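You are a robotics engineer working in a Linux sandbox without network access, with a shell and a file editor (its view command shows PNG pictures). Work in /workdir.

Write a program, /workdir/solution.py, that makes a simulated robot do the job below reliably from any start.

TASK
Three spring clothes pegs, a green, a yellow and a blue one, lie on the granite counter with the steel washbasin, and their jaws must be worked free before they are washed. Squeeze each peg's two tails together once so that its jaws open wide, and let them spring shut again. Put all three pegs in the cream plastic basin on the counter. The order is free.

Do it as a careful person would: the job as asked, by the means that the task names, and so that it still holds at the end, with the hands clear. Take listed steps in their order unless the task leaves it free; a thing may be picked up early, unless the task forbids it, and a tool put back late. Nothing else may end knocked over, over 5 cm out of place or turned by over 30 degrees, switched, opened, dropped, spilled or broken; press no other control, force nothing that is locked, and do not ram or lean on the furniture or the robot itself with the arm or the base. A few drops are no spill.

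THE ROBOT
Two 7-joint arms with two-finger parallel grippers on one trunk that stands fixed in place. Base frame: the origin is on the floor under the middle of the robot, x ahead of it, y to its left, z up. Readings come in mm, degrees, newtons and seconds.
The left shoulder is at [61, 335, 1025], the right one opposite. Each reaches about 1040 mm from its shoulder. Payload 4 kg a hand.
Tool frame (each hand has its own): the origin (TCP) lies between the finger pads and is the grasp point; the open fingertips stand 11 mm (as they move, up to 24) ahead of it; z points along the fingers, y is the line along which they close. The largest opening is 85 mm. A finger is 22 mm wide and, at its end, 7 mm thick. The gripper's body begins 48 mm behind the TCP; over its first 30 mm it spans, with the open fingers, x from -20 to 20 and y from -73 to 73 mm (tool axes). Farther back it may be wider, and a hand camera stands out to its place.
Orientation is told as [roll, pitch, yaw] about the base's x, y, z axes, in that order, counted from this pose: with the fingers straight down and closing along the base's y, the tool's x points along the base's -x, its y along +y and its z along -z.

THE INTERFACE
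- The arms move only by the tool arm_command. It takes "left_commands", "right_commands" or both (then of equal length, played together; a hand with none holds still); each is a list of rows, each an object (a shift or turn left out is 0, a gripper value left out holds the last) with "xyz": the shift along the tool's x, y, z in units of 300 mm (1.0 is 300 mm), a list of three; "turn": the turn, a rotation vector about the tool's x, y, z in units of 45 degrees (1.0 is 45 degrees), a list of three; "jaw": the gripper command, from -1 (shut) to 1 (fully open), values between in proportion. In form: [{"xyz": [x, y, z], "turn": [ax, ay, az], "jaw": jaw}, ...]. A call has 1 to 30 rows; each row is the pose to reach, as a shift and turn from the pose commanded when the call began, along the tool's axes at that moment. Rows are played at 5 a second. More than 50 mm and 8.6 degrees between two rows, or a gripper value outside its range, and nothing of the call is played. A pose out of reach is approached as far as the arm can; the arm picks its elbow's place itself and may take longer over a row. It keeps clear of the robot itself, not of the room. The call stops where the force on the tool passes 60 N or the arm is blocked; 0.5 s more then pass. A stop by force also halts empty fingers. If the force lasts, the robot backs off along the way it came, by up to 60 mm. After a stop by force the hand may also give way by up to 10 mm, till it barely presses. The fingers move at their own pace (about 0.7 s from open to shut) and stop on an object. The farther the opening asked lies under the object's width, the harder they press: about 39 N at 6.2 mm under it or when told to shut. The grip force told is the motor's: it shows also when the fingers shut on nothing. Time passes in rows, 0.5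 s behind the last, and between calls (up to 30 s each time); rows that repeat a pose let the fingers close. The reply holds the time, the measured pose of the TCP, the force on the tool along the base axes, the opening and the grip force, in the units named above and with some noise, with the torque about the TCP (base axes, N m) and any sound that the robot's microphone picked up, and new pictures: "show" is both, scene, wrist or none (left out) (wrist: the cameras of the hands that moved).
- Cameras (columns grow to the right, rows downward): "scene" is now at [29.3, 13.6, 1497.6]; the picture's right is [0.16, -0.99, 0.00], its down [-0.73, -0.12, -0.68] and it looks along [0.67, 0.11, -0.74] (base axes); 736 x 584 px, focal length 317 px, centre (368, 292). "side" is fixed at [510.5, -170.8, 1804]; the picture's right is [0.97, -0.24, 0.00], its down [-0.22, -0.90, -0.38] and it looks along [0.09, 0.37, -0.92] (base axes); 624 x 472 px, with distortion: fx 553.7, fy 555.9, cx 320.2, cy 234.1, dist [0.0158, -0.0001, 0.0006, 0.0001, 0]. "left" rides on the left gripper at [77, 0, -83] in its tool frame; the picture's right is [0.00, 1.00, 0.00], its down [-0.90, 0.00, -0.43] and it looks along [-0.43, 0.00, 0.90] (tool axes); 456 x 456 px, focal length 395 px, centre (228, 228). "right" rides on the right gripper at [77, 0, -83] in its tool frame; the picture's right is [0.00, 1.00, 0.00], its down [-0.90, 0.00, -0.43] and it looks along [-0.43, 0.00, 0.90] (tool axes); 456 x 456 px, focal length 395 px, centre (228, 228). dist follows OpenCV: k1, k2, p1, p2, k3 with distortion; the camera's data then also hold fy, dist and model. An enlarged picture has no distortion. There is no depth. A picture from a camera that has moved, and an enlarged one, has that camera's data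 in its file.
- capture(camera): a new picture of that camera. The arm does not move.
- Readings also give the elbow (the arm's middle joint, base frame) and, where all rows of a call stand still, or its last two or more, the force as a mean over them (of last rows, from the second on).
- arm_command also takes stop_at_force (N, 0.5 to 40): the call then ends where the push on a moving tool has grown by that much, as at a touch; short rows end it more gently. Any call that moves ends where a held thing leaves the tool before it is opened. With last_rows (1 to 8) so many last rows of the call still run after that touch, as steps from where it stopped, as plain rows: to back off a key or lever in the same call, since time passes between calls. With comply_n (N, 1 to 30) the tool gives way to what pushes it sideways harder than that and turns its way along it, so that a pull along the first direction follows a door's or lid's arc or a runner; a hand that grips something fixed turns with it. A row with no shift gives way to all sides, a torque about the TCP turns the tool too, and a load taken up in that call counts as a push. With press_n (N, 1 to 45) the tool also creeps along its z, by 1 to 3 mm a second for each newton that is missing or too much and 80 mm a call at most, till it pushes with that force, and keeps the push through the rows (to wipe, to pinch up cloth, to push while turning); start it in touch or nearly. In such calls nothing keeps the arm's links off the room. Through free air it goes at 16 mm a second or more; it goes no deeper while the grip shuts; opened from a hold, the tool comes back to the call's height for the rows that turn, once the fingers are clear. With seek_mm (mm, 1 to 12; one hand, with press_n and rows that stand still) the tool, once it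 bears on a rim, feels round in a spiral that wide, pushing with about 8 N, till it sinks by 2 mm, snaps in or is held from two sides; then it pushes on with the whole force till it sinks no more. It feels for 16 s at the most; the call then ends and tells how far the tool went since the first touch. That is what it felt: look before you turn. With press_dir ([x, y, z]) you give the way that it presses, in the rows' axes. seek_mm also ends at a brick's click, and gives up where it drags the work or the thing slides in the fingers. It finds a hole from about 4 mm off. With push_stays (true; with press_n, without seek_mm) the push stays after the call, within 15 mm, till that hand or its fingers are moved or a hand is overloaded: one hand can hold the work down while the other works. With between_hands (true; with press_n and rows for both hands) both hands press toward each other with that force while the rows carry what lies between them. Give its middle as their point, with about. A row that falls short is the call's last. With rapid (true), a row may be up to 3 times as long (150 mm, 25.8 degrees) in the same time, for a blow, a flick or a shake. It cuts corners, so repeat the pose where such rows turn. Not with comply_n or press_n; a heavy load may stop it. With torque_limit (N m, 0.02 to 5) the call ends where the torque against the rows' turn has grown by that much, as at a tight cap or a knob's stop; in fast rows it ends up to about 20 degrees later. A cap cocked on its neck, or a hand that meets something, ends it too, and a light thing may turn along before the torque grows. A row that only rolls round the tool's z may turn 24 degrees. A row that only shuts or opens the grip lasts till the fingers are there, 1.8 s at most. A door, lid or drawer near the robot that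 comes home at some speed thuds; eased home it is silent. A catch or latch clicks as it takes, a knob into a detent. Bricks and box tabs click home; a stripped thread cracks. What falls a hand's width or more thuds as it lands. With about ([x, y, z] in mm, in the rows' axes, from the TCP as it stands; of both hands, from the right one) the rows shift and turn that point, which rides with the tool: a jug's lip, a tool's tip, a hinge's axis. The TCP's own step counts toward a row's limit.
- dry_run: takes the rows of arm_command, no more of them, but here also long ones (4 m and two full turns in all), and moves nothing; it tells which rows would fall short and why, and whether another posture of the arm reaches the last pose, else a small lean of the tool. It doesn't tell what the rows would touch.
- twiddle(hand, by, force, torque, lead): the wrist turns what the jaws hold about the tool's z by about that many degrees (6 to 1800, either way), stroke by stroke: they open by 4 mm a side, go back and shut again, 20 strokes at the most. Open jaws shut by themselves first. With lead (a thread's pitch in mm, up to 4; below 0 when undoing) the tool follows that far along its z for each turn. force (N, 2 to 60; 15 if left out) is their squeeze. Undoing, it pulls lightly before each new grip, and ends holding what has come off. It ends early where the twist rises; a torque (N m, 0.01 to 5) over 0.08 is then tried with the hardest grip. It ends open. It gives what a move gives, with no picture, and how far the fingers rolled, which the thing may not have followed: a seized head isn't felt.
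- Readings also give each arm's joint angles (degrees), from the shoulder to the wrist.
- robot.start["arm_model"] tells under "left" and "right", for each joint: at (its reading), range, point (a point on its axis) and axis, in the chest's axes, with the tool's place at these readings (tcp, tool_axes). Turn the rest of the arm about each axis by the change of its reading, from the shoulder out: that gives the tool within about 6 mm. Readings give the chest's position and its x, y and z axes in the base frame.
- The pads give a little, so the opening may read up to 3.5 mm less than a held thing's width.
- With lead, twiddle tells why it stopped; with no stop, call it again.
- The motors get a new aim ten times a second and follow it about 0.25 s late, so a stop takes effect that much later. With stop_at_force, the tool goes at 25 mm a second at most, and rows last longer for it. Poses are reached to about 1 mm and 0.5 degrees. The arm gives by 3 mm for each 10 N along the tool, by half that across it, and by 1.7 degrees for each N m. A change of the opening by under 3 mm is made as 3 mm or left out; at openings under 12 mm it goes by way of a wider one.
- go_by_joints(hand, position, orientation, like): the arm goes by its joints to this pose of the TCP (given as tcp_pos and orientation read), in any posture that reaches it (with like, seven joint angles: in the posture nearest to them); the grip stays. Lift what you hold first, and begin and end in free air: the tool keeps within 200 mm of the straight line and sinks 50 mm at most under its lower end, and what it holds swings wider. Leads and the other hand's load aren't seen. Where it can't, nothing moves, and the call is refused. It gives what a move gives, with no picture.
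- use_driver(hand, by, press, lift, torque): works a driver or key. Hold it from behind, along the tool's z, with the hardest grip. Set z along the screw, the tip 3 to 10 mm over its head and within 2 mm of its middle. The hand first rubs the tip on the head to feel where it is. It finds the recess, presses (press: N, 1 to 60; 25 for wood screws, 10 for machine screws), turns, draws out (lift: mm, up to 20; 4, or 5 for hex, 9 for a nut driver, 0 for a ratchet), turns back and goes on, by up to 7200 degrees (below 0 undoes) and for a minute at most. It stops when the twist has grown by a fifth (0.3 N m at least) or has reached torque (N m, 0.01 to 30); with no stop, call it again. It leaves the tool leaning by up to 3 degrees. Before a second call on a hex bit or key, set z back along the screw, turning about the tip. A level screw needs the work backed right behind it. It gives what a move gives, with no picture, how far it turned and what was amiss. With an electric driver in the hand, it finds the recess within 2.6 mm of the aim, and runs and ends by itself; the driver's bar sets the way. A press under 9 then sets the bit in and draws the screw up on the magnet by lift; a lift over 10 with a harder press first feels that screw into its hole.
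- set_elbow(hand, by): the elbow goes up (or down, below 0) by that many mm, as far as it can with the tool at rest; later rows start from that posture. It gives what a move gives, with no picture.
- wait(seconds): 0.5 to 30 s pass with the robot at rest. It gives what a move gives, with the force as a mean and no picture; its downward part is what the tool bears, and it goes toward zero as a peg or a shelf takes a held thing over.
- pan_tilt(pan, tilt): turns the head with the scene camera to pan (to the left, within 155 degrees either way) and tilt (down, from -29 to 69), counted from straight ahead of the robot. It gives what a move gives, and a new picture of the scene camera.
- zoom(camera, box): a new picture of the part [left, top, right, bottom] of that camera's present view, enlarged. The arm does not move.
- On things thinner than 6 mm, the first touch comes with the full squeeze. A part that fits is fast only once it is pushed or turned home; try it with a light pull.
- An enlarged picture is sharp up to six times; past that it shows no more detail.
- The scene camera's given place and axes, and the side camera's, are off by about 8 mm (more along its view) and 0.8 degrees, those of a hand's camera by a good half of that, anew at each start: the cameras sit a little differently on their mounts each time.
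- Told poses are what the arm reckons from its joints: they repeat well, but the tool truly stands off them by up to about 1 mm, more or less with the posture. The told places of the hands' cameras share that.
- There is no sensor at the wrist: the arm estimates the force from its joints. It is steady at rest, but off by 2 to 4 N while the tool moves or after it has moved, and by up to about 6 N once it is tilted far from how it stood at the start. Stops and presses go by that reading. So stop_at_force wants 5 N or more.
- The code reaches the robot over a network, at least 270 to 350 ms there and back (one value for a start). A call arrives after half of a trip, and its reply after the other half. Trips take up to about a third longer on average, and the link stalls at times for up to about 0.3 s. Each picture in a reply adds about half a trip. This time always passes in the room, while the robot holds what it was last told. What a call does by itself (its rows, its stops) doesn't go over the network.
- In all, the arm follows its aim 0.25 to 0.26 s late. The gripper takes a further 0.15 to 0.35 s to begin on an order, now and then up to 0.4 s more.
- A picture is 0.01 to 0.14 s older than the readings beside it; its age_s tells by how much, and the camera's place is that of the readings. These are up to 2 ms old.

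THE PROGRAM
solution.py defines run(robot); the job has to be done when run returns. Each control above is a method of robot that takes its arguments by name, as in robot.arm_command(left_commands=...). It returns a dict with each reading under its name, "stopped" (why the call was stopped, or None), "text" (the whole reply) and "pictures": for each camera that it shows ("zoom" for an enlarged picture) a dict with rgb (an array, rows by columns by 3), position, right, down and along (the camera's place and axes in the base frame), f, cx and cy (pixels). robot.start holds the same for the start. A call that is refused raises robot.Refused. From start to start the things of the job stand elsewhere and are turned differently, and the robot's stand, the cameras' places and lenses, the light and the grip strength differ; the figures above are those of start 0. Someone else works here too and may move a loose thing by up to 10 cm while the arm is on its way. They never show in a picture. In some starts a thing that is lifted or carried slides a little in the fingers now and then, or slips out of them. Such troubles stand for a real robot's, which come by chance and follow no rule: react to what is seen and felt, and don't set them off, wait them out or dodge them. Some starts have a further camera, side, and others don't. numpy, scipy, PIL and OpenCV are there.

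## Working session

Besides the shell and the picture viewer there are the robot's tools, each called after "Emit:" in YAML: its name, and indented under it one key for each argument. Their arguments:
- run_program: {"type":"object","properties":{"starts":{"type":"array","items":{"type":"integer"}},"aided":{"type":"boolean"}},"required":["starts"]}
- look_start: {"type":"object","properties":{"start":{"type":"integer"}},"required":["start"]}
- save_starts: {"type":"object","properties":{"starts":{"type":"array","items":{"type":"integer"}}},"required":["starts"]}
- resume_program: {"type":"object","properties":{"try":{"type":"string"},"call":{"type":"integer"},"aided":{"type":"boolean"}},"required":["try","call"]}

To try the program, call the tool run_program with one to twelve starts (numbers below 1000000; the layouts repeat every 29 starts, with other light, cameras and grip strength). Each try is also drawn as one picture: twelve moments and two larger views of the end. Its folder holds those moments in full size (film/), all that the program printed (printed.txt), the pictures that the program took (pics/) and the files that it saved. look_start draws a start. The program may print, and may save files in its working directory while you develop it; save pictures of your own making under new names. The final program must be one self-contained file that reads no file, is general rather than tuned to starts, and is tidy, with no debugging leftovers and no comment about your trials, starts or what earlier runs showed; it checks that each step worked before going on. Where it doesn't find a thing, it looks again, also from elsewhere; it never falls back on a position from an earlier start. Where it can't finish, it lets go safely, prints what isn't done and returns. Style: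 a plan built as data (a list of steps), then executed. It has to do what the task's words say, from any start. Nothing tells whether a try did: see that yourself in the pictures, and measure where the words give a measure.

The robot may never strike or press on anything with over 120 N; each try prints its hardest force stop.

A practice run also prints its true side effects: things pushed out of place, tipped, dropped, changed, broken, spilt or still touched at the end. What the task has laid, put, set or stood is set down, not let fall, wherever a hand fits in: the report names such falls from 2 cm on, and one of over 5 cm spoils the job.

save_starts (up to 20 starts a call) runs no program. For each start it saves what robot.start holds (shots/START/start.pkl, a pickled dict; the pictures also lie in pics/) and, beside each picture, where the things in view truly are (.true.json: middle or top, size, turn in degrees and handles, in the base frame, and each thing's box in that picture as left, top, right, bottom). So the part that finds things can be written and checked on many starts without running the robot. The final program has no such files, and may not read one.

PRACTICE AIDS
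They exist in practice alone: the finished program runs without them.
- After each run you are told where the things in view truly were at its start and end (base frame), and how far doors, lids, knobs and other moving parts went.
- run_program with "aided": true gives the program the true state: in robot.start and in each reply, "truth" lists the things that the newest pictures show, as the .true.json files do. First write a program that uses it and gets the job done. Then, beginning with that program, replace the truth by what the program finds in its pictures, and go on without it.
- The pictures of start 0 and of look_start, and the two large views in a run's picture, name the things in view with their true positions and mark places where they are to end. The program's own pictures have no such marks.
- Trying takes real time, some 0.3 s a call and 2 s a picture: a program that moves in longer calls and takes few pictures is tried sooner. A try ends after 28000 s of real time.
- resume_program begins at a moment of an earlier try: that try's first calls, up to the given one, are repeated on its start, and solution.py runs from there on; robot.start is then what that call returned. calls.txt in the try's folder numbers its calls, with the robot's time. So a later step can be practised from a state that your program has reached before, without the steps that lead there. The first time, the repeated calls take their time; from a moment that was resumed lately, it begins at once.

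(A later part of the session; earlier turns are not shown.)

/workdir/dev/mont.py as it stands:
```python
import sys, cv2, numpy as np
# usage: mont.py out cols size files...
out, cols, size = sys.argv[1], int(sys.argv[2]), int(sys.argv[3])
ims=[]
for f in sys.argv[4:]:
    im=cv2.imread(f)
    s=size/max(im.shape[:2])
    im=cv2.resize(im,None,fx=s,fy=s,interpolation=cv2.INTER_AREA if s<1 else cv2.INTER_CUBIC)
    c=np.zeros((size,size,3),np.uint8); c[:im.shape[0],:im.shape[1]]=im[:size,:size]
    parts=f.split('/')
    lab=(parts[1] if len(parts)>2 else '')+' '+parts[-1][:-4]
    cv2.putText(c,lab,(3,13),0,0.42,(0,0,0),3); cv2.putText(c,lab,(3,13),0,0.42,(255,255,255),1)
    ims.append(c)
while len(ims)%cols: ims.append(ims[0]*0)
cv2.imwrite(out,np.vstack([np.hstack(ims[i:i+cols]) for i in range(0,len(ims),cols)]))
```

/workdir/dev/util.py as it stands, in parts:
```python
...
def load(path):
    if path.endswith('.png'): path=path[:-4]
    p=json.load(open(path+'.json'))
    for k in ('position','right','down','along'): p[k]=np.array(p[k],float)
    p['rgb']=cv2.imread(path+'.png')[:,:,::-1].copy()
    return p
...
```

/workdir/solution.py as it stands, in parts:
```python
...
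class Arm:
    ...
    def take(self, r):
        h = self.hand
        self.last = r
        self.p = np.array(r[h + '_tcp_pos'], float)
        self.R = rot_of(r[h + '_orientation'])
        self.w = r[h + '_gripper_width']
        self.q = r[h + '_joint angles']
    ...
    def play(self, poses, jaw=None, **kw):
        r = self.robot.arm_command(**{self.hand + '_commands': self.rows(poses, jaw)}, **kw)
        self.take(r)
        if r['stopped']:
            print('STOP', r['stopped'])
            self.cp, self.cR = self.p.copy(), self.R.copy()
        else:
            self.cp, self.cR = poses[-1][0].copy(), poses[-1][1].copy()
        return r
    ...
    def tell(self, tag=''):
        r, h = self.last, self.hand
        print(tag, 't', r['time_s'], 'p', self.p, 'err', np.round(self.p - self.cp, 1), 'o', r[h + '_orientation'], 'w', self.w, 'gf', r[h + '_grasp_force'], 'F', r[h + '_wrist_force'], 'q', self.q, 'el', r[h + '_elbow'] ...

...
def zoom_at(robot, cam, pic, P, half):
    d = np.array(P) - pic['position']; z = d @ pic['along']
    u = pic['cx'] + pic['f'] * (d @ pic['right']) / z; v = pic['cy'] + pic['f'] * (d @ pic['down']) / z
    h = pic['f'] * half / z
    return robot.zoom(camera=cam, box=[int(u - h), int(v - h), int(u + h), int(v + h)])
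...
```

```bash
cd /workdir; mkdir -p src; cat > src/10_base.py <<'EOF'
"""Squeeze each of three clothes pegs open once, then lay it in the cream basin.

The left arm does the job and sees with its own camera, which it first calibrates on the
speckled counter. Lengths are in mm, angles in degrees, places in the robot's base frame.
"""
import itertools
import math
from typing import NamedTuple

import cv2
import numpy as np
from scipy import ndimage, optimize
from scipy.spatial.transform import Rotation

UP = np.array([0.0, 0.0, 1.0])


class Trouble(Exception):
    """A step did not work."""


def heading(angle):
    return np.array([math.cos(math.radians(angle)), math.sin(math.radians(angle)), 0.0])


def bearing(vector):
    return math.degrees(math.atan2(vector[1], vector[0]))


# ---------------------------------------------------------------- the arm

FULL_OPENING = 85.0
FINGERTIP = 24.0            # how far nearly shut fingertips stand ahead of the TCP
WRIST = 309.5               # from the wrist joint to the TCP
REACH = 728.0               # from the shoulder to the wrist joint, elbow nearly straight
LEAST_YAW = 15.0            # the wrist rolls one full turn on from this, counted from the arm's plane


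def tool_axes(yaw, pitch=0.0, roll=0.0):
    """The tool's axes as columns. The camera stands opposite to yaw; pitch raises it."""
    turn = Rotation.from_euler('xyz', [roll, pitch, yaw], degrees=True)
    return turn.as_matrix() @ np.diag([-1.0, 1.0, -1.0])


class Pose(NamedTuple):
    tcp: np.ndarray
    angles: tuple           # yaw, pitch, roll

    @property
    def axes(self):
        return tool_axes(*self.angles)

    def shifted(self, by):
        return Pose(self.tcp + by, self.angles)

    def at_height(self, z):
        return self.shifted((z - self.tcp[2]) * UP)

    def towards(self, other, part):
        angles = np.array(self.angles) + part * (np.array(other.angles) - self.angles)
        return Pose(self.tcp + part * (other.tcp - self.tcp), tuple(angles))


class Arm:
    """One arm, moved along straight lines. Its yaw is counted on through full turns."""

    def __init__(self, robot, side):
        self.robot, self.side = robot, side
        chest = np.array(robot.start['chest position'])
        self.shoulder = chest + robot.start['arm_model'][side]['point'][1]
        self._read(robot.start, 0.0)

    def _read(self, reply, near_yaw):
        roll, pitch, yaw = reply[self.side + '_orientation']
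        yaw = near_yaw + (yaw - near_yaw + 180) % 360 - 180
        self.pose = Pose(np.array(reply[self.side + '_tcp_pos'], float), (yaw, pitch, roll))
        self.opening = reply[self.side + '_gripper_width']
        self.grip_force = reply[self.side + '_grasp_force']

    def _play(self, rows, near_yaw, **options):
        reply = self.robot.arm_command(**{self.side + '_commands': rows}, **options)
        self._read(reply, near_yaw)
        return reply['stopped']

    def wound(self, pose):
        """The same pose, with the yaw that the wrist can roll to."""
        least = bearing(pose.tcp - WRIST * pose.axes[:, 2] - self.shoulder) + LEAST_YAW
        return Pose(pose.tcp, (least + (pose.angles[0] - least) % 360, *pose.angles[1:]))

    def spare_reach(self, pose):
        return REACH - np.linalg.norm(pose.tcp - WRIST * pose.axes[:, 2] - self.shoulder)

    def move(self, goal, step=36.0, **options):
        """Go to the goal by rows of about `step` mm. Gives the reason if the arm was stopped."""
        while True:
            start, axes = self.pose, self.pose.axes
            turn = np.linalg.norm(np.subtract(goal.angles, start.angles))
            count = max(1, math.ceil(np.linalg.norm(goal.tcp - start.tcp) / step), math.ceil(turn / 7.5))
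            parts = np.concatenate([[0.4], np.arange(1, count), [count - 0.4, count, count]]) / count
            poses = [start.towards(goal, part) for part in parts[:26]]
            rows = [{'xyz': list(axes.T @ (pose.tcp - start.tcp) / 300),
                     'turn': list(Rotation.from_matrix(axes.T @ pose.axes).as_rotvec(degrees=True) / 45)}
                    for pose in poses]
            stopped = self._play(rows, (start.angles[0] + poses[-1].angles[0]) / 2, **options)
            if stopped or len(parts) <= 26:
                return stopped
            if np.linalg.norm(self.pose.tcp - poses[-1].tcp) > 30:
                return 'the arm fell short'

    def set_opening(self, opening):
        """Drive the fingers to an opening, or against what they hold."""
        rows = [{'jaw': 2 * opening / FULL_OPENING - 1}] * 4
        for _ in range(4):
            if not self._play(rows, self.pose.angles[0]):
                break


# ---------------------------------------------------------------- the hand camera

class View:
    """A picture of the hand camera, with the error of the camera's mount taken out."""

    def __init__(self, picture, pose, opening, mount=np.zeros(6)):
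        self.rgb, self.pose, self.opening = picture['rgb'], pose, opening
        self.focal, self.middle = picture['f'], np.array([picture['cx'], picture['cy']]) - 0.5
        self.told_place = np.array(picture['position'])
        self.told_axes = np.stack([picture['right'], picture['down'], picture['along']], axis=1)
        self.correct(mount)

    def correct(self, mount):
        self.place = self.told_place + self.told_axes @ mount[:3]
        self.axes = self.told_axes @ Rotation.from_rotvec(mount[3:6], degrees=True).as_matrix()

    def pixels(self, points):
        local = (points - self.place) @ self.axes
        return self.middle + self.focal * local[..., :2] / np.maximum(local[..., 2:], 1.0)

    def rays(self, pixels):
        flat = (np.asarray(pixels, float) - self.middle) / self.focal
        return np.concatenate([flat, np.ones_like(flat[..., :1])], axis=-1) @ self.axes.T

    def on_level(self, pixels, z):
        rays = self.rays(pixels)
        return self.place + rays * (z - self.place[2]) / np.minimum(rays[..., 2:], -0.05)

    def sample(self, image, points):
        """What an image of this view holds at a grid of points; 0 outside of it."""
        at = self.pixels(points).astype(np.float32)
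        return cv2.remap(image, at[..., 0], at[..., 1], cv2.INTER_LINEAR)


def match_speckles(views):
    """For each two views, the pixels of the features that both show."""
    sift = cv2.SIFT_create(1200, enable_precise_upscale=True)
    features = []
    for view in views:
        points, marks = sift.detectAndCompute(cv2.cvtColor(view.rgb, cv2.COLOR_RGB2GRAY), None)
        if len(points) > 10:
            features.append((view, np.array([point.pt for point in points]), marks))
    pairs = []
    for (one, pixels_one, marks_one), (two, pixels_two, marks_two) in itertools.combinations(features, 2):
        found = cv2.BFMatcher().knnMatch(marks_one, marks_two, k=2)
        good = [(best.queryIdx, best.trainIdx) for best, other in found if best.distance < 0.7 * other.distance]
        if len(good) >= 10:
            first, second = np.array(good).T
            pairs.append((one, two, pixels_one[first], pixels_two[second]))
    return pairs


def mismatch(pair, z):
    one, two, pixels_one, pixels_two = pair
    return (one.on_level(pixels_one, z) - two.on_level(pixels_two, z))[:, :2]


def calibrate(views):
    """The error of the camera's mount and the counter's height, at which all views agree."""
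    pairs = match_speckles(views)
    if not pairs:
        raise Trouble('the hand camera finds no speckled counter')

    def agreeing(z, limit):
        return [np.linalg.norm(mismatch(pair, z), axis=1) < limit for pair in pairs]

    def errors(guess, kept):
        for view in views:
            view.correct(guess[:6])
        misses = [mismatch(pair, guess[6])[keep].ravel() for pair, keep in zip(pairs, kept)]
        return np.concatenate(misses + [guess[:6] * [0.2, 0.2, 0.2, 2, 2, 2]])

    lowest = min(view.place[2] for view in views)
    level = max(lowest - np.arange(100, 700, 5), key=lambda z: np.concatenate(agreeing(z, 6.0)).sum())
    guess = np.array([0, 0, 0, 0, 0, 0, level], float)
    for limit in (30.0, 4.0, 1.5):
        kept = agreeing(guess[6], limit)
        guess = optimize.least_squares(errors, guess, args=(kept,), loss='soft_l1', f_scale=0.5).x
        errors(guess, kept)
    if np.concatenate(kept).sum() < 150:
        raise Trouble('the views of the counter do not agree')
    return guess[:6], guess[6]
EOF
cat > dev/e4.py <<'EOF'

import pickle
CAM = np.array([77., 0, -83])
def look_pose(cam, yaw=170, pitch=25, roll=0):
    return Pose(np.array(cam, float) - tool_axes(yaw, pitch, roll) @ CAM, (yaw, pitch, roll))
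def run(robot):
    np.set_printoptions(suppress=True, precision=2)
    log = []
    B = Arm(robot, 'right'); A = Arm(robot, 'left')
    B.move(Pose(np.array([280., -230, 1200]), B.pose.angles))
    def snap(tag):
        r = robot.capture(camera='left'); p = r['pictures']['left']
        log.append((tag, p, A.pose.tcp, A.pose.angles, A.opening, r.get('truth')))
        return View(p, A.pose, A.opening)
    views = []
    for cam, ang in (((450, 250, 1290), (80, 25)), ((560, 320, 1260), (170, 25)), ((560, 130, 1260), (170, 25)), ((480, 0, 1260), (240, 25))):
        s = A.move(look_pose(cam, *ang)); views.append(snap('survey'))
        if s: print(s)
    print(calibrate(views))
    A.move(Pose(np.array([520., 90, 1050]), (170, -3, 0))); views.append(snap('cal'))
    print(calibrate(views))
    A.move(look_pose((720, 50, 1240), 160, 35)); snap('basin')
    T = {}
    for l in log:
        for t in l[5]:
            if t['name'] in ('clothes peg jaw', 'clothes peg'): T[tuple(t['centre'])] = t
    A.set_opening(28)
    A.move(Pose(np.array([520., 90, 1100]), (170, 0, 0)))
    for t in T.values():
        if t['name'] != 'clothes peg': continue
        c = np.array(t['centre']); d = heading(t['yaw'])
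        goal = A.wound(Pose(c - 36 * d + [0, 0, 100], (t['yaw'] + 180, 10, 0)))
        s = A.move(goal.at_height(1040)); s = s or A.move(goal); snap('hover')
        print(s, goal, A.pose.tcp - goal.tcp, np.subtract(A.pose.angles, goal.angles), A.spare_reach(goal))
        A.move(goal.at_height(1040))
    pickle.dump(log, open('log.pkl', 'wb'))
EOF
cat src/10_base.py dev/e4.py > solution.py
```

```text
(no output)
```

Emit:
run_program:
  starts: [40]
  aided: true

```text
start 40: the program ran to its end; ended at 59 s after 27 calls; force stops 0; side effects: none; picture: runs/005_start40/film.png
truly, at the start (base frame, mm): clothes peg jaw middle [484.0, 208.0, 866.0], turned to -0.0 degrees (shut 0.0, open 17.0); clothes peg middle [494.0, 209.0, 866.0], turned -89.0 degrees; small basin middle [815.0, 12.0, 913.0], turned -90.0 degrees; clothes peg jaw middle [585.0, -4.0, 866.0], turned to -0.0 degrees (shut 0.0, open 17.0); clothes peg middle [580.0, 4.0, 866.0], turned 29.0 degrees; clothes peg jaw middle [515.0, 9.0, 866.0], turned to -0.0 degrees (shut 0.0, open 17.0); clothes peg middle [525.0, 10.0, 866.0], turned -90.0 degrees; body lotion pump middle [547.0, 456.0, 1030.0], slid to -0.0 (shut 0.0, open 13.0); hand wash pump middle [625.0, 459.0, 1000.0], slid to -0.0 (shut 0.0, open 13.0); body lotion bottle middle [550.0, 460.0, 933.0], turned -40.0 degrees; soap sliver middle [575.0, 87.0, 863.0], turned -60.0 degrees; nail brush middle [597.0, 384.0, 888.0], turned -28.0 degrees; hand wash bottle middle [625.0, 462.0, 918.0], turned -10.0 degrees
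truly, at the end (base frame, mm): clothes peg jaw middle [484.0, 208.0, 866.0], turned to -0.0 degrees (shut 0.0, open 17.0); clothes peg middle [494.0, 209.0, 866.0], turned -89.0 degrees; small basin middle [815.0, 12.0, 913.0], turned -90.0 degrees; clothes peg jaw middle [585.0, -4.0, 866.0], turned to -0.0 degrees (shut 0.0, open 17.0); clothes peg middle [580.0, 4.0, 866.0], turned 29.0 degrees; clothes peg jaw middle [515.0, 9.0, 866.0], turned to -0.0 degrees (shut 0.0, open 17.0); clothes peg middle [525.0, 10.0, 866.0], turned -90.0 degrees; soap sliver middle [575.0, 87.0, 863.0], turned -60.0 degrees; nail brush middle [597.0, 384.0, 888.0], turned -28.0 degrees; body lotion pump middle [547.0, 456.0, 1030.0], slid to -0.0 (shut 0.0, open 13.0); hand wash pump middle [625.0, 459.0, 1000.0], slid to -0.0 (shut 0.0, open 13.0); body lotion bottle middle [550.0, 460.0, 933.0], turned -40.0 degrees; hand wash bottle middle [625.0, 462.0, 918.0], turned -10.0 degrees
truly, parts that move: clothes peg jaw turns from 0 (shut) to 17 (open) degrees: -0 at the start, -0 to -0 on the way, -0 at the end; clothes peg jaw turns from 0 (shut) to 17 (open) degrees: -0 at the start, -0 to -0 on the way, -0 at the end; clothes peg jaw turns from 0 (shut) to 17 (open) degrees: -0 at the start, -0 to -0 on the way, -0 at the end; body lotion pump slides from 0 (shut) to 13 (open) mm: -0 at the start, -0 to -0 on the way, -0 at the end; hand wash pump slides from 0 (shut) to 13 (open) mm: -0 at the start, -0 to -0 on the way, -0 at the end; washbasin tap turns from 0 (shut) to 120 (open) degrees: 0 at the start, 0 to 0 on the way, 0 at the end
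(array([ 2.25,  2.15,  1.58, -0.07,  0.51, -0.49]), np.float64(856.8721321667351))
(array([ 1.81,  2.26, -1.84, -0.06,  0.56, -0.48]), np.float64(860.2599996918067))
None Pose(tcp=array([493.37, 244.99, 966.  ]), angles=(91.0, 10, 0)) [-1.17 -0.49  0.1 ] [ 0.1 -0.2  0.1] 228.66438683415254
None Pose(tcp=array([548.51, -13.45, 966.  ]), angles=(209.0, 10, 0)) [0.79 0.35 0.1 ] [ 0.2 -0.1 -0.3] 98.27232517805169
None Pose(tcp=array([525.,  46., 966.]), angles=(90.0, 10, 0)) [-0.1 -0.4 -0.1] [ 0.1 -0.2  0.2] 151.08577293487576
```

Emit:
run_program:
  starts: [4,6,9,11,13,15]
  aided: true

```text
start 4: the program ran to its end; ended at 61 s after 28 calls; force stops 0; side effects: none; picture: runs/006_start4/film.png
truly, at the start (base frame, mm): clothes peg jaw middle [540.0, 171.0, 866.0], turned to -0.0 degrees (shut 0.0, open 17.0); clothes peg middle [531.0, 176.0, 866.0], turned 56.0 degrees; small basin middle [815.0, 12.0, 913.0], turned -90.0 degrees; clothes peg jaw middle [592.0, 49.0, 866.0], turned to -0.0 degrees (shut 0.0, open 17.0); clothes peg middle [589.0, 40.0, 866.0], turned 153.0 degrees; clothes peg jaw middle [588.0, 10.0, 866.0], turned to -0.0 degrees (shut 0.0, open 17.0); clothes peg middle [589.0, 0.0, 866.0], turned 177.0 degrees; body lotion pump middle [547.0, 456.0, 1030.0], slid to -0.0 (shut 0.0, open 13.0); soap sliver middle [575.0, 87.0, 863.0], turned -60.0 degrees; hand wash pump middle [625.0, 459.0, 1000.0], slid to -0.0 (shut 0.0, open 13.0); body lotion bottle middle [550.0, 460.0, 933.0], turned -40.0 degrees; nail brush middle [597.0, 384.0, 888.0], turned -28.0 degrees; hand wash bottle middle [625.0, 462.0, 918.0], turned -10.0 degrees
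truly, at the end (base frame, mm): clothes peg jaw middle [540.0, 171.0, 866.0], turned to -0.0 degrees (shut 0.0, open 17.0); clothes peg middle [531.0, 176.0, 866.0], turned 56.0 degrees; small basin middle [815.0, 12.0, 913.0], turned -90.0 degrees; clothes peg jaw middle [592.0, 49.0, 866.0], turned to -0.0 degrees (shut 0.0, open 17.0); clothes peg middle [589.0, 40.0, 866.0], turned 153.0 degrees; clothes peg jaw middle [588.0, 10.0, 866.0], turned to -0.0 degrees (shut 0.0, open 17.0); clothes peg middle [589.0, 0.0, 866.0], turned 177.0 degrees; soap sliver middle [575.0, 87.0, 863.0], turned -60.0 degrees; nail brush middle [597.0, 384.0, 888.0], turned -28.0 degrees; disinfectant bottle middle [1044.0, 38.0, 979.0], turned -65.0 degrees
truly, parts that move: clothes peg jaw turns from 0 (shut) to 17 (open) degrees: -0 at the start, -0 to -0 on the way, -0 at the end; clothes peg jaw turns from 0 (shut) to 17 (open) degrees: -0 at the start, -0 to -0 on the way, -0 at the end; clothes peg jaw turns from 0 (shut) to 17 (open) degrees: -0 at the start, -0 to -0 on the way, -0 at the end; body lotion pump slides from 0 (shut) to 13 (open) mm: -0 at the start, -0 to -0 on the way, -0 at the end; hand wash pump slides from 0 (shut) to 13 (open) mm: -0 at the start, -0 to -0 on the way, -0 at the end; washbasin tap turns from 0 (shut) to 120 (open) degrees: 0 at the start, 0 to 0 on the way, 0 at the end
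stopped in row 12 (left hand): the arm was blocked (upper arm on something outside); the commanded pose is now the measured one
(array([ -2.54,   1.71, -11.06,  -0.19,  -0.27,   0.04]), np.float64(868.9365058044485))
(array([-2.33,  1.63, -2.82, -0.15, -0.32,  0.09]), np.float64(860.8687273318499))
None Pose(tcp=array([510.87, 146.15, 966.  ]), angles=(236.0, 10, 0)) [-0.17 -0.25  0.1 ] [ 0.2  0.2 -0.2] 185.58007341539212
None Pose(tcp=array([621.08,  23.66, 966.  ]), angles=(333.0, 10, 0)) [-1.28  0.54 -0.1 ] [-0.2 -0.3  0. ] -11.696057516796031
None Pose(tcp=array([624.95,  -1.88, 966.  ]), angles=(-2.9999999999999822, 10, 0)) [-4.25  4.18 40.1 ] [29.6 -0.3 -0.5] -21.484160977650276

start 6: the program ran to its end; ended at 67 s after 29 calls; force stops 0; side effects: none; picture: runs/006_start6/film.png
truly, at the start (base frame, mm): clothes peg jaw middle [568.0, 286.0, 866.0], turned to -0.0 degrees (shut 0.0, open 17.0); clothes peg middle [569.0, 276.0, 866.0], turned -179.0 degrees; small basin middle [815.0, 12.0, 913.0], turned -90.0 degrees; clothes peg jaw middle [550.0, 16.0, 866.0], turned to -0.0 degrees (shut 0.0, open 17.0); clothes peg middle [560.0, 15.0, 866.0], turned -103.0 degrees; clothes peg jaw middle [491.0, 31.0, 866.0], turned to -0.0 degrees (shut 0.0, open 17.0); clothes peg middle [500.0, 36.0, 866.0], turned -70.0 degrees; body lotion pump middle [547.0, 456.0, 1030.0], slid to -0.0 (shut 0.0, open 13.0); hand wash pump middle [624.0, 459.0, 1000.0], slid to -0.0 (shut 0.0, open 13.0); body lotion bottle middle [550.0, 460.0, 933.0], turned -40.0 degrees; nail brush middle [597.0, 384.0, 888.0], turned -28.0 degrees; soap sliver middle [575.0, 87.0, 863.0], turned -60.0 degrees; hand wash bottle middle [625.0, 462.0, 918.0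], turned -10.0 degrees
truly, at the end (base frame, mm): clothes peg jaw middle [568.0, 286.0, 866.0], turned to -0.0 degrees (shut 0.0, open 17.0); clothes peg middle [569.0, 276.0, 866.0], turned -179.0 degrees; small basin middle [815.0, 12.0, 913.0], turned -90.0 degrees; clothes peg jaw middle [550.0, 16.0, 866.0], turned to -0.0 degrees (shut 0.0, open 17.0); clothes peg middle [560.0, 15.0, 866.0], turned -103.0 degrees; clothes peg jaw middle [491.0, 31.0, 866.0], turned to -0.0 degrees (shut 0.0, open 17.0); clothes peg middle [500.0, 36.0, 866.0], turned -70.0 degrees; soap sliver middle [575.0, 87.0, 863.0], turned -60.0 degrees; nail brush middle [597.0, 384.0, 888.0], turned -28.0 degrees; body lotion pump middle [547.0, 456.0, 1030.0], slid to -0.0 (shut 0.0, open 13.0); body lotion bottle middle [550.0, 460.0, 933.0], turned -40.0 degrees; hand wash pump middle [624.0, 459.0, 1000.0], slid to -0.0 (shut 0.0, open 13.0); hand wash bottle middle [625.0, 462.0, 918.0], turned -10.0 degrees
truly, parts that move: clothes peg jaw turns from 0 (shut) to 17 (open) degrees: -0 at the start, -0 to -0 on the way, -0 at the end; clothes peg jaw turns from 0 (shut) to 17 (open) degrees: -0 at the start, -0 to -0 on the way, -0 at the end; clothes peg jaw turns from 0 (shut) to 17 (open) degrees: -0 at the start, -0 to -0 on the way, -0 at the end; body lotion pump slides from 0 (shut) to 13 (open) mm: -0 at the start, -0 to -0 on the way, -0 at the end; hand wash pump slides from 0 (shut) to 13 (open) mm: -0 at the start, -0 to -0 on the way, -0 at the end; washbasin tap turns from 0 (shut) to 120 (open) degrees: 0 at the start, 0 to 0 on the way, 0 at the end
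(array([-1.04,  0.21, 44.61,  0.08, -0.07, -0.04]), np.float64(823.6630002355361))
(array([-0.83,  0.43,  8.7 ,  0.07, -0.09, -0.01]), np.float64(859.7061288698357))
None Pose(tcp=array([604.99, 276.63, 966.  ]), angles=(361.0, 10, 0)) [ 0.21 -0.33  0.7 ] [-0.1 -0.1 -0.2] 78.87945730949548
None Pose(tcp=array([568.1 ,  50.08, 966.  ]), angles=(77.0, 10, 0)) [ 0.1   0.02 -0.5 ] [-0.1  0.  -0.2] 107.95620232338877
None Pose(tcp=array([487.69,  69.83, 966.  ]), angles=(110.0, 10, 0)) [ 0.61 -0.23 -0.1 ] [-0.1 -0.3 -0.4] 204.97013723087537

start 9: the program ran to its end; ended at 70 s after 29 calls; force stops 0; side effects: none; picture: runs/006_start9/film.png
truly, at the start (base frame, mm): clothes peg jaw middle [575.0, 273.0, 866.0], turned to -0.0 degrees (shut 0.0, open 17.0); clothes peg middle [567.0, 268.0, 866.0], turned 114.0 degrees; small basin middle [815.0, 62.0, 913.0], turned -90.0 degrees; clothes peg jaw middle [640.0, 75.0, 866.0], turned to -0.0 degrees (shut 0.0, open 17.0); clothes peg middle [648.0, 70.0, 866.0], turned -129.0 degrees; clothes peg jaw middle [558.0, 41.0, 866.0], turned to -0.0 degrees (shut 0.0, open 17.0); clothes peg middle [550.0, 36.0, 866.0], turned 112.0 degrees; body lotion pump middle [547.0, 506.0, 1030.0], slid to -0.0 (shut 0.0, open 13.0)
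truly, at the end (base frame, mm): clothes peg jaw middle [575.0, 273.0, 866.0], turned to -0.0 degrees (shut 0.0, open 17.0); clothes peg middle [567.0, 268.0, 866.0], turned 114.0 degrees; small basin middle [815.0, 62.0, 913.0], turned -90.0 degrees; clothes peg jaw middle [640.0, 75.0, 866.0], turned to -0.0 degrees (shut 0.0, open 17.0); clothes peg middle [648.0, 70.0, 866.0], turned -129.0 degrees; clothes peg jaw middle [558.0, 41.0, 866.0], turned to -0.0 degrees (shut 0.0, open 17.0); clothes peg middle [550.0, 36.0, 866.0], turned 112.0 degrees; soap sliver middle [575.0, 137.0, 863.0], turned -60.0 degrees
truly, parts that move: clothes peg jaw turns from 0 (shut) to 17 (open) degrees: -0 at the start, -0 to -0 on the way, -0 at the end; clothes peg jaw turns from 0 (shut) to 17 (open) degrees: -0 at the start, -0 to -0 on the way, -0 at the end; clothes peg jaw turns from 0 (shut) to 17 (open) degrees: -0 at the start, -0 to -0 on the way, -0 at the end; body lotion pump slides from 0 (shut) to 13 (open) mm: -0 at the start, -0 to -0 on the way, -0 at the end; hand wash pump slides from 0 (shut) to 13 (open) mm: -0 at the start, -0 to -0 on the way, -0 at the end; washbasin tap turns from 0 (shut) to 120 (open) degrees: 0 at the start, 0 to 0 on the way, 0 at the end
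(array([ 4.13, -0.38, 66.22,  0.06, -0.04,  0.39]), np.float64(786.3467027370745))
(array([ 3.75, -0.77, -6.43, -0.07,  0.02,  0.28]), np.float64(859.1933009170534))
None Pose(tcp=array([581.64, 235.11, 966.  ]), angles=(294.0, 10, 0)) [-0.34 -0.01 -0.2 ] [0.  0.1 0. ] 118.85199058611624
None Pose(tcp=array([670.66,  97.98, 966.  ]), angles=(51.0, 10, 0)) [ 0.94  0.32 -0.3 ] [0.1 0.1 0. ] 17.030117049827822
None Pose(tcp=array([563.49,   2.62, 966.  ]), angles=(292.0, 10, 0)) [ 0.51  0.38 -1.2 ] [ 0.1  0.2 -0.1] 41.02433085617258

start 11: the program ran to its end; ended at 58 s after 27 calls; force stops 0; side effects: none; picture: runs/006_start11/film.png
truly, at the start (base frame, mm): clothes peg jaw middle [484.0, 208.0, 866.0], turned to -0.0 degrees (shut 0.0, open 17.0); clothes peg middle [494.0, 209.0, 866.0], turned -89.0 degrees; small basin middle [815.0, 12.0, 913.0], turned -90.0 degrees; clothes peg jaw middle [585.0, -4.0, 866.0], turned to -0.0 degrees (shut 0.0, open 17.0); clothes peg middle [580.0, 4.0, 866.0], turned 29.0 degrees; clothes peg jaw middle [515.0, 9.0, 866.0], turned to -0.0 degrees (shut 0.0, open 17.0); clothes peg middle [525.0, 10.0, 866.0], turned -90.0 degrees; body lotion pump middle [547.0, 456.0, 1030.0], slid to -0.0 (shut 0.0, open 13.0); soap sliver middle [575.0, 87.0, 863.0], turned -60.0 degrees
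truly, at the end (base frame, mm): clothes peg jaw middle [484.0, 208.0, 866.0], turned to -0.0 degrees (shut 0.0, open 17.0); clothes peg middle [494.0, 209.0, 866.0], turned -89.0 degrees; small basin middle [815.0, 12.0, 913.0], turned -90.0 degrees; clothes peg jaw middle [585.0, -4.0, 866.0], turned to -0.0 degrees (shut 0.0, open 17.0); clothes peg middle [580.0, 4.0, 866.0], turned 29.0 degrees; clothes peg jaw middle [515.0, 9.0, 866.0], turned to -0.0 degrees (shut 0.0, open 17.0); clothes peg middle [525.0, 10.0, 866.0], turned -90.0 degrees; soap sliver middle [575.0, 87.0, 863.0], turned -60.0 degrees; nail brush middle [597.0, 384.0, 888.0], turned -28.0 degrees; body lotion pump middle [547.0, 456.0, 1030.0], slid to -0.0 (shut 0.0, open 13.0); hand wash pump middle [625.0, 459.0, 1000.0], slid to -0.0 (shut 0.0, open 13.0); body lotion bottle middle [550.0, 460.0, 933.0], turned -40.0 degrees; hand wash bottle middle [625.0, 462.0, 918.0], turned -10.0 degrees
truly, parts that move: clothes peg jaw turns from 0 (shut) to 17 (open) degrees: -0 at the start, -0 to -0 on the way, -0 at the end; clothes peg jaw turns from 0 (shut) to 17 (open) degrees: -0 at the start, -0 to -0 on the way, -0 at the end; clothes peg jaw turns from 0 (shut) to 17 (open) degrees: -0 at the start, -0 to -0 on the way, -0 at the end; body lotion pump slides from 0 (shut) to 13 (open) mm: -0 at the start, -0 to -0 on the way, -0 at the end; hand wash pump slides from 0 (shut) to 13 (open) mm: -0 at the start, -0 to -0 on the way, -0 at the end
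(array([  3.38,  -1.3 , -15.34,  -0.2 ,   0.13,  -0.24]), np.float64(878.6035121813818))
(array([ 3.83, -1.52,  3.53, -0.2 ,  0.07, -0.22]), np.float64(859.7946132064721))
None Pose(tcp=array([493.37, 244.99, 966.  ]), angles=(91.0, 10, 0)) [ 0.03  0.21 -0.1 ] [-0.1  0.   0. ] 232.7430813687024
None Pose(tcp=array([548.51, -13.45, 966.  ]), angles=(209.0, 10, 0)) [-0.61 -0.25 -0.2 ] [ 0.2 -0.1  0.2] 102.64900662960406
None Pose(tcp=array([525.,  46., 966.]), angles=(90.0, 10, 0)) [-0.2  1.  -0.2] [ 0.1 -0.1  0.3] 155.5684919276256

start 13: the program ran to its end; ended at 60 s after 28 calls; force stops 0; side effects: none; picture: runs/006_start13/film.png
truly, at the start (base frame, mm): clothes peg jaw middle [459.0, 218.0, 866.0], turned to -0.0 degrees (shut 0.0, open 17.0); clothes peg middle [454.0, 226.0, 866.0], turned 24.0 degrees; small basin middle [765.0, 12.0, 913.0], turned -90.0 degrees; clothes peg jaw middle [616.0, 32.0, 866.0], turned to -0.0 degrees (shut 0.0, open 17.0); clothes peg middle [626.0, 33.0, 866.0], turned -92.0 degrees; clothes peg jaw middle [488.0, 81.0, 866.0], turned to -0.0 degrees (shut 0.0, open 17.0); clothes peg middle [479.0, 79.0, 866.0], turned 95.0 degrees; soap sliver middle [525.0, 87.0, 863.0], turned -60.0 degrees; body lotion pump middle [497.0, 456.0, 1030.0], slid to -0.0 (shut 0.0, open 13.0); hand wash pump middle [574.0, 459.0, 1000.0], slid to -0.0 (shut 0.0, open 13.0); body lotion bottle middle [500.0, 460.0, 933.0], turned -40.0 degrees
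truly, at the end (base frame, mm): clothes peg jaw middle [459.0, 218.0, 866.0], turned to -0.0 degrees (shut 0.0, open 17.0); clothes peg middle [454.0, 226.0, 866.0], turned 24.0 degrees; small basin middle [765.0, 12.0, 913.0], turned -90.0 degrees; clothes peg jaw middle [616.0, 32.0, 866.0], turned to -0.0 degrees (shut 0.0, open 17.0); clothes peg middle [626.0, 33.0, 866.0], turned -92.0 degrees; clothes peg jaw middle [488.0, 81.0, 866.0], turned to -0.0 degrees (shut 0.0, open 17.0); clothes peg middle [479.0, 79.0, 866.0], turned 95.0 degrees; soap sliver middle [525.0, 87.0, 863.0], turned -60.0 degrees; nail brush middle [547.0, 384.0, 888.0], turned -28.0 degrees; body lotion pump middle [497.0, 456.0, 1030.0], slid to -0.0 (shut 0.0, open 13.0); hand wash pump middle [574.0, 459.0, 1000.0], slid to -0.0 (shut 0.0, open 13.0); body lotion bottle middle [500.0, 460.0, 933.0], turned -40.0 degrees; hand wash bottle middle [575.0, 462.0, 918.0], turned -10.0 degrees
truly, parts that move: clothes peg jaw turns from 0 (shut) to 17 (open) degrees: -0 at the start, -0 to -0 on the way, -0 at the end; clothes peg jaw turns from 0 (shut) to 17 (open) degrees: -0 at the start, -0 to -0 on the way, -0 at the end; clothes peg jaw turns from 0 (shut) to 17 (open) degrees: -0 at the start, -0 to -0 on the way, -0 at the end; body lotion pump slides from 0 (shut) to 13 (open) mm: -0 at the start, -0 to -0 on the way, -0 at the end; hand wash pump slides from 0 (shut) to 13 (open) mm: -0 at the start, -0 to -0 on the way, -0 at the end; washbasin tap turns from 0 (shut) to 120 (open) degrees: 0 at the start, 0 to 0 on the way, 0 at the end
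(array([ -1.59,   0.45, -18.02,  -0.07,  -0.15,  -0.15]), np.float64(871.9428236780556))
(array([-1.66,  0.34, -5.23, -0.08, -0.14, -0.13]), np.float64(859.2145110601508))
None Pose(tcp=array([421.11, 211.36, 966.  ]), angles=(204.0, 10, 0)) [-0.41 -0.06 -0.1 ] [-0.3 -0.1 -0.5] 307.01890941350337
None Pose(tcp=array([627.26,  68.98, 966.  ]), angles=(88.0, 10, 0)) [ 0.24 -0.48  0.  ] [ 0.  -0.1  0. ] 75.1144500410162
None Pose(tcp=array([482.14,  43.14, 966.  ]), angles=(275.0, 10, 0)) [-0.34 -0.04  0.6 ] [ 0.3  0.1 -0.1] 128.4661270930302

start 15: the program ran to its end; ended at 65 s after 28 calls; force stops 0; side effects: none; picture: runs/006_start15/film.png
truly, at the start (base frame, mm): clothes peg jaw middle [586.0, 270.0, 866.0], turned to -0.0 degrees (shut 0.0, open 17.0); clothes peg middle [577.0, 273.0, 866.0], turned 64.0 degrees; small basin middle [815.0, 12.0, 913.0], turned -90.0 degrees; clothes peg jaw middle [517.0, -23.0, 866.0], turned to -0.0 degrees (shut 0.0, open 17.0); clothes peg middle [527.0, -24.0, 866.0], turned -106.0 degrees; clothes peg jaw middle [515.0, 86.0, 866.0], turned to -0.0 degrees (shut 0.0, open 17.0); clothes peg middle [505.0, 85.0, 866.0], turned 88.0 degrees; body lotion pump middle [547.0, 456.0, 1030.0], slid to -0.0 (shut 0.0, open 13.0); hand wash pump middle [625.0, 459.0, 1000.0], slid to -0.0 (shut 0.0, open 13.0); body lotion bottle middle [550.0, 460.0, 933.0], turned -40.0 degrees; soap sliver middle [575.0, 87.0, 863.0], turned -60.0 degrees; nail brush middle [597.0, 384.0, 888.0], turned -28.0 degrees; hand wash bottle middle [625.0, 462.0, 918.0], turned -10.0 degrees
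truly, at the end (base frame, mm): clothes peg jaw middle [586.0, 270.0, 866.0], turned to -0.0 degrees (shut 0.0, open 17.0); clothes peg middle [577.0, 273.0, 866.0], turned 64.0 degrees; small basin middle [815.0, 12.0, 913.0], turned -90.0 degrees; clothes peg jaw middle [517.0, -23.0, 866.0], turned to -0.0 degrees (shut 0.0, open 17.0); clothes peg middle [527.0, -24.0, 866.0], turned -106.0 degrees; clothes peg jaw middle [515.0, 86.0, 866.0], turned to -0.0 degrees (shut 0.0, open 17.0); clothes peg middle [505.0, 85.0, 866.0], turned 88.0 degrees; soap sliver middle [575.0, 87.0, 863.0], turned -60.0 degrees; nail brush middle [597.0, 384.0, 888.0], turned -28.0 degrees; body lotion pump middle [547.0, 456.0, 1030.0], slid to -0.0 (shut 0.0, open 13.0); hand wash pump middle [625.0, 459.0, 1000.0], slid to -0.0 (shut 0.0, open 13.0); body lotion bottle middle [550.0, 460.0, 933.0], turned -40.0 degrees; hand wash bottle middle [625.0, 462.0, 918.0], turned -10.0 degrees
truly, parts that move: clothes peg jaw turns from 0 (shut) to 17 (open) degrees: -0 at the start, -0 to -0 on the way, -0 at the end; clothes peg jaw turns from 0 (shut) to 17 (open) degrees: -0 at the start, -0 to -0 on the way, -0 at the end; clothes peg jaw turns from 0 (shut) to 17 (open) degrees: -0 at the start, -0 to -0 on the way, -0 at the end; body lotion pump slides from 0 (shut) to 13 (open) mm: -0 at the start, -0 to -0 on the way, -0 at the end; hand wash pump slides from 0 (shut) to 13 (open) mm: -0 at the start, -0 to -0 on the way, -0 at the end; washbasin tap turns from 0 (shut) to 120 (open) degrees: 0 at the start, 0 to 0 on the way, 0 at the end
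stopped in row 12 (left hand): the arm was blocked (upper arm on something outside); the commanded pose is now the measured one
(array([ 3.91, -1.12,  5.03,  0.23, -0.03, -0.11]), np.float64(851.9289548305555))
(array([ 4.37, -1.3 , -3.24,  0.17, -0.06, -0.18]), np.float64(860.0512784358009))
None Pose(tcp=array([561.22, 240.64, 966.  ]), angles=(244.0, 10, 0)) [ 0.08  0.36 -0.7 ] [ 0.   0.  -0.1] 169.65410417541727
None Pose(tcp=array([536.92,  10.61, 966.  ]), angles=(74.0, 10, 0)) [-1.32 -0.41 -0.2 ] [-0.1  0.1  0.3] 112.10196027943914
None Pose(tcp=array([503.74,  49.02, 966.  ]), angles=(268.0, 10, 0)) [-0.44 -0.12 -0.1 ] [ 0.1  0.1 -0.2] 116.94715245101975
```

Emit:
save_starts:
  starts: [29,30,31,32,33,34,35,36,37,38,39,41,42,43,44,45,46,47,48,58]

```text
shots/29: start.pkl, pics/000_scene.true.json, pics/000_right.true.json, pics/000_left.true.json, pics/000_side.true.json
shots/30: start.pkl, pics/000_scene.true.json, pics/000_right.true.json, pics/000_left.true.json, pics/000_side.true.json
shots/31: start.pkl, pics/000_scene.true.json, pics/000_right.true.json, pics/000_left.true.json, pics/000_side.true.json
shots/32: start.pkl, pics/000_scene.true.json, pics/000_right.true.json, pics/000_left.true.json, pics/000_side.true.json
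shots/33: start.pkl, pics/000_scene.true.json, pics/000_right.true.json, pics/000_left.true.json, pics/000_side.true.json
shots/34: start.pkl, pics/000_scene.true.json, pics/000_right.true.json, pics/000_left.true.json, pics/000_side.true.json
shots/35: start.pkl, pics/000_scene.true.json, pics/000_right.true.json, pics/000_left.true.json, pics/000_side.true.json
shots/36: start.pkl, pics/000_scene.true.json, pics/000_right.true.json, pics/000_left.true.json, pics/000_side.true.json
shots/37: start.pkl, pics/000_scene.true.json, pics/000_right.true.json, pics/000_left.true.json, pics/000_side.true.json
shots/38: start.pkl, pics/000_scene.true.json, pics/000_right.true.json, pics/000_left.true.json, pics/000_side.true.json
shots/39: start.pkl, pics/000_scene.true.json, pics/000_right.true.json, pics/000_left.true.json, pics/000_side.true.json
shots/41: start.pkl, pics/000_scene.true.json, pics/000_right.true.json, pics/000_left.true.json, pics/000_side.true.json
shots/42: start.pkl, pics/000_scene.true.json, pics/000_right.true.json, pics/000_left.true.json, pics/000_side.true.json
shots/43: start.pkl, pics/000_scene.true.json, pics/000_right.true.json, pics/000_left.true.json, pics/000_side.true.json
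shots/44: start.pkl, pics/000_scene.true.json, pics/000_right.true.json, pics/000_left.true.json, pics/000_side.true.json
shots/45: start.pkl, pics/000_scene.true.json, pics/000_right.true.json, pics/000_left.true.json, pics/000_side.true.json
shots/46: start.pkl, pics/000_scene.true.json, pics/000_right.true.json, pics/000_left.true.json, pics/000_side.true.json
shots/47: start.pkl, pics/000_scene.true.json, pics/000_right.true.json, pics/000_left.true.json, pics/000_side.true.json
shots/48: start.pkl, pics/000_scene.true.json, pics/000_right.true.json, pics/000_left.true.json, pics/000_side.true.json
shots/58: start.pkl, pics/000_scene.true.json, pics/000_right.true.json, pics/000_left.true.json, pics/000_side.true.json
```

```bash
cd /workdir
head -8 runs/006_start4/calls.txt; ls runs/006_start4/film; python3 - <<'EOF'
import pickle,numpy as np
np.set_printoptions(suppress=True,precision=1)
for s in (4,15,6):
    for l in pickle.load(open(f'runs/006_start{s}/log.pkl','rb'))[:5]: print(s,l[0],l[2],np.array(l[3]))
EOF
python3 dev/mont.py v/a.png 4 460 $(ls runs/006_start4/film/*.png | head -4)
```

```text
1 2.3 s arm_command
2 6.3 s arm_command
3 6.6 s capture
4 11.1 s arm_command
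5 11.4 s capture
6 14.2 s arm_command
7 14.5 s capture
8 18.1 s arm_command
00_0s.png
01_6s.png
02_11s.png
03_18s.png
04_26s.png
05_32s.png
06_32s.png
07_37s.png
08_42s.png
09_53s.png
10_59s.png
11_61s.png
4 survey [ 444.9  260.4 1176.6] [62.5 20.2 -0.1]
4 survey [ 525.6  326.2 1152.1] [170.2  24.9   0.1]
4 survey [ 525.5  135.3 1151.8] [169.7  24.9   0. ]
4 survey [ 462.9  -29.9 1152. ] [240.3  25.2   0.2]
4 cal [ 520.2   90.3 1050.4] [170.1  -3.    0.3]
15 survey [ 443.8  264.9 1178.2] [62.9 19.7  0.2]
15 survey [ 526.2  325.8 1152. ] [169.9  25.1   0.3]
15 survey [ 526.3  136.2 1151. ] [170.2  24.9  -0.3]
15 survey [ 462.5  -29.9 1152.9] [239.9  25.2   0.1]
15 cal [ 519.    90.  1049.2] [170.   -3.    0.4]
6 survey [ 456.3  284.9 1182.3] [79.8 24.9  0.1]
6 survey [ 525.7  325.3 1152.8] [170.  25.   0.]
6 survey [ 526.   135.5 1151.5] [170.  25.   0.]
6 survey [ 462.8  -29.5 1152.7] [240.3  24.9   0.3]
6 cal [ 520.    90.6 1050.1] [170.1  -3.2   0. ]
```

View /workdir/v/a.png

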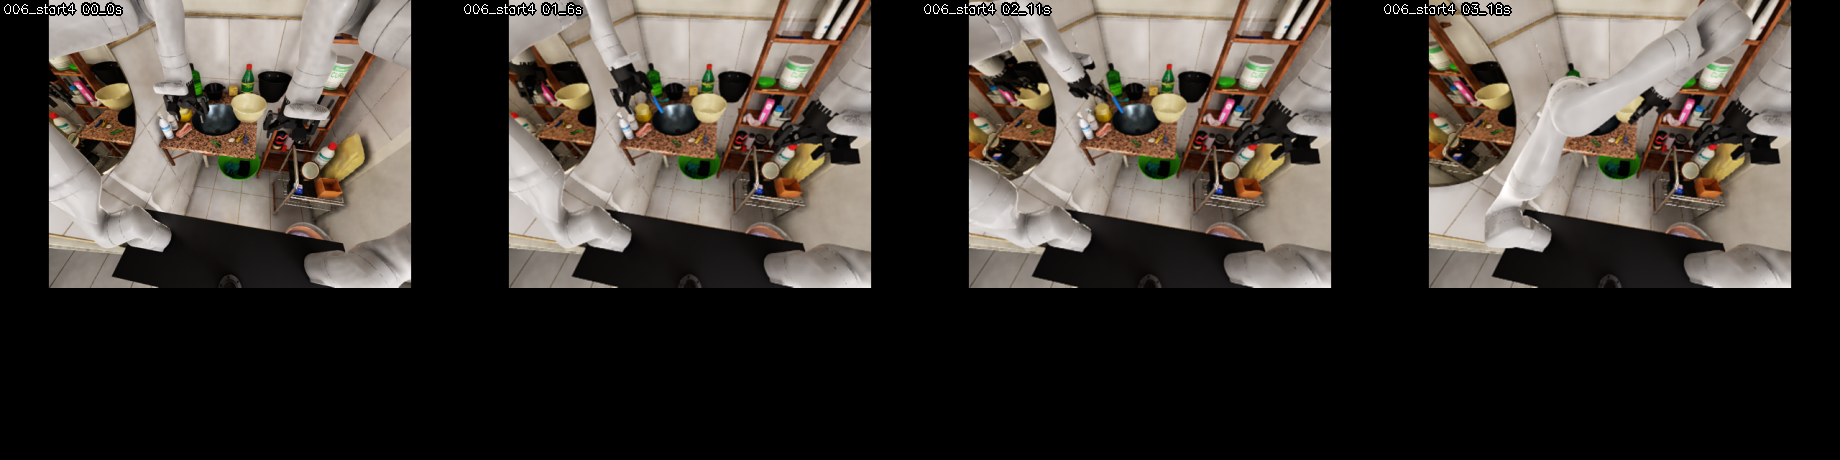

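```bash
cd /workdir; python3 - <<'EOF'
import pickle,numpy as np
for s in list(range(20))+[33,44]:
    d=pickle.load(open(f'shots/{s}/start.pkl','rb'))
    print(s,d['left_tcp_pos'],d['left_elbow'],d['left_joint angles'],d['right_elbow'])
EOF
cat > dev/e5.py <<'EOF'

CAM = np.array([77., 0, -83])
def look_pose(cam, yaw=170, pitch=25, roll=0):
    return Pose(np.array(cam, float) - tool_axes(yaw, pitch, roll) @ CAM, (yaw, pitch, roll))
def run(robot):
    np.set_printoptions(suppress=True, precision=0, linewidth=200)
    B = Arm(robot, 'right'); A = Arm(robot, 'left')
    B.move(Pose(np.array([280., -230, 1200]), B.pose.angles))
    old = A._read
    def rd(r, y):
        old(r, y)
        w = A.pose.tcp - WRIST * A.pose.axes[:, 2]; e = np.array(r['left_elbow']) - A.shoulder
        print(A.pose.tcp, np.array(A.pose.angles), 'w', w, 'el', np.array(r['left_elbow']), 'off %.0f' % (e @ heading(bearing(w - A.shoulder) + 90)), np.array(r['left_joint angles']), r['stopped'] or '')
    A._read = rd
    def P(x, y, z, *a): return Pose(np.array([x, y, z], float), a)
    for g in (P(450, 130, 1160, 30, 0, 0), P(450, 130, 1160, 170, 0, 0), P(525, 310, 1152, 170, 25, 0), P(525, 100, 1152, 170, 25, 0), P(520, 300, 1080, 330, 0, 0), P(520, 300, 1080, 180, 0, 0), P(520, 300, 1080, 60, 0, 0)):
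        A.move(g)
    print('lift'); rd(robot.set_elbow(hand='left', by=200), A.pose.angles[0])
    A.move(P(520, 300, 1080, 30, 0, 0))
    print('lift'); rd(robot.set_elbow(hand='left', by=200), A.pose.angles[0])
    for g in (P(520, 100, 1080, 30, 0, 0), P(520, 100, 1080, 310, 0, 0)):
        A.move(g)
    print('lift'); rd(robot.set_elbow(hand='left', by=200), A.pose.angles[0])
    A.move(P(520, 100, 1080, 100, 0, 0))
    r = robot.pan_tilt(pan=60, tilt=20)
    r = robot.pan_tilt(pan=100, tilt=15)
EOF
cat src/10_base.py dev/e5.py > solution.py
```

```text
0 [375.2, 265.9, 1185.6] [72.0, 332.8, 1445.1] [10.5, 1.6, -0.8, 79.4, 0.0, 99.1, 168.7] [133.9, -276.1, 1435.0]
1 [336.7, 168.2, 1213.6] [77.1, 328.0, 1444.9] [23.8, 2.3, -6.7, 73.3, 0.3, 104.3, 149.6] [133.1, -276.0, 1435.9]
2 [343.9, 305.6, 1235.0] [70.0, 415.0, 1436.9] [90.2, -12.5, 66.0, 74.9, 12.1, 109.8, 159.5] [218.2, -242.0, 1405.1]
3 [377.7, 261.3, 1155.5] [73.1, 337.2, 1444.8] [-6.4, 2.2, -19.2, 84.4, 0.6, 93.6, 167.4] [114.9, -295.0, 1440.1]
4 [405.6, 216.1, 1155.7] [152.0, 398.9, 1430.0] [-32.0, 16.6, -69.1, 77.5, 15.5, 96.1, 145.5] [107.1, -304.0, 1441.9]
5 [342.9, 154.1, 1214.1] [89.8, 323.2, 1444.0] [22.7, 4.3, -10.0, 71.2, 0.7, 104.5, 147.4] [109.1, -300.0, 1441.8]
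6 [367.5, 276.5, 1177.3] [61.0, 334.8, 1446.0] [8.1, 0.1, -1.5, 82.4, 0.0, 97.5, 170.4] [130.1, -285.7, 1436.9]
7 [402.9, 221.0, 1155.8] [130.0, 375.0, 1437.0] [-27.0, 12.0, -56.5, 78.3, 10.0, 94.8, 151.9] [99.0, -314.0, 1443.0]
8 [338.2, 166.2, 1211.6] [77.0, 326.0, 1445.1] [31.4, 2.2, 1.0, 73.8, 0.1, 103.8, 150.1] [152.0, -348.7, 1435.1]
9 [300.2, 226.9, 1248.4] [58.9, 391.0, 1441.0] [82.0, -8.9, 46.8, 74.3, 7.0, 111.7, 147.0] [119.0, -295.0, 1440.0]
10 [313.1, 209.7, 1239.6] [67.0, 374.8, 1442.7] [88.9, -6.8, 54.4, 74.3, 5.9, 109.6, 147.4] [135.0, -278.9, 1436.0]
11 [319.6, 199.9, 1231.1] [55.9, 343.1, 1445.1] [48.7, -2.0, 21.1, 74.3, 0.8, 107.6, 152.6] [136.0, -275.8, 1435.1]
12 [395.7, 234.6, 1155.6] [96.8, 332.9, 1443.8] [4.1, 5.2, -13.1, 81.0, 1.3, 93.8, 162.8] [135.1, -274.0, 1435.0]
13 [333.9, 173.3, 1218.2] [72.9, 328.8, 1445.2] [29.5, 1.7, -0.1, 73.1, 0.0, 105.2, 150.5] [135.1, -279.2, 1436.0]
14 [290.6, 239.4, 1237.8] [63.0, 426.8, 1433.9] [87.6, -13.9, 46.4, 78.6, 10.8, 110.6, 141.7] [146.9, -269.0, 1432.2]
15 [400.2, 227.0, 1155.6] [138.0, 397.9, 1433.1] [-35.7, 14.9, -69.6, 78.9, 14.1, 95.6, 148.1] [132.8, -277.0, 1436.1]
16 [357.1, 290.4, 1184.3] [72.0, 179.2, 1418.1] [-98.3, -20.2, -71.8, 81.3, -19.8, 104.2, -157.4] [214.0, -246.1, 1407.0]
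17 [328.0, 184.4, 1201.6] [61.2, 336.1, 1446.0] [32.8, -0.4, 4.5, 78.4, 0.0, 102.1, 151.7] [118.9, -292.0, 1439.8]
18 [379.3, 261.3, 1176.6] [152.1, 465.9, 1412.1] [-51.5, 23.8, -97.4, 79.0, 24.2, 103.1, 138.9] [134.9, -274.0, 1434.9]
19 [396.3, 233.3, 1155.7] [100.1, 337.9, 1444.0] [-3.0, 5.9, -21.5, 80.6, 2.1, 93.9, 161.7] [132.9, -276.0, 1435.9]
33 [388.8, 246.0, 1189.4] [91.9, 334.0, 1444.1] [2.9, 4.5, -12.6, 75.6, 1.0, 100.0, 164.8] [127.1, -284.0, 1437.9]
44 [393.4, 238.0, 1178.8] [98.2, 335.9, 1444.0] [-0.6, 5.5, -18.1, 76.7, 1.7, 98.1, 162.9] [124.9, -288.9, 1439.0]
```

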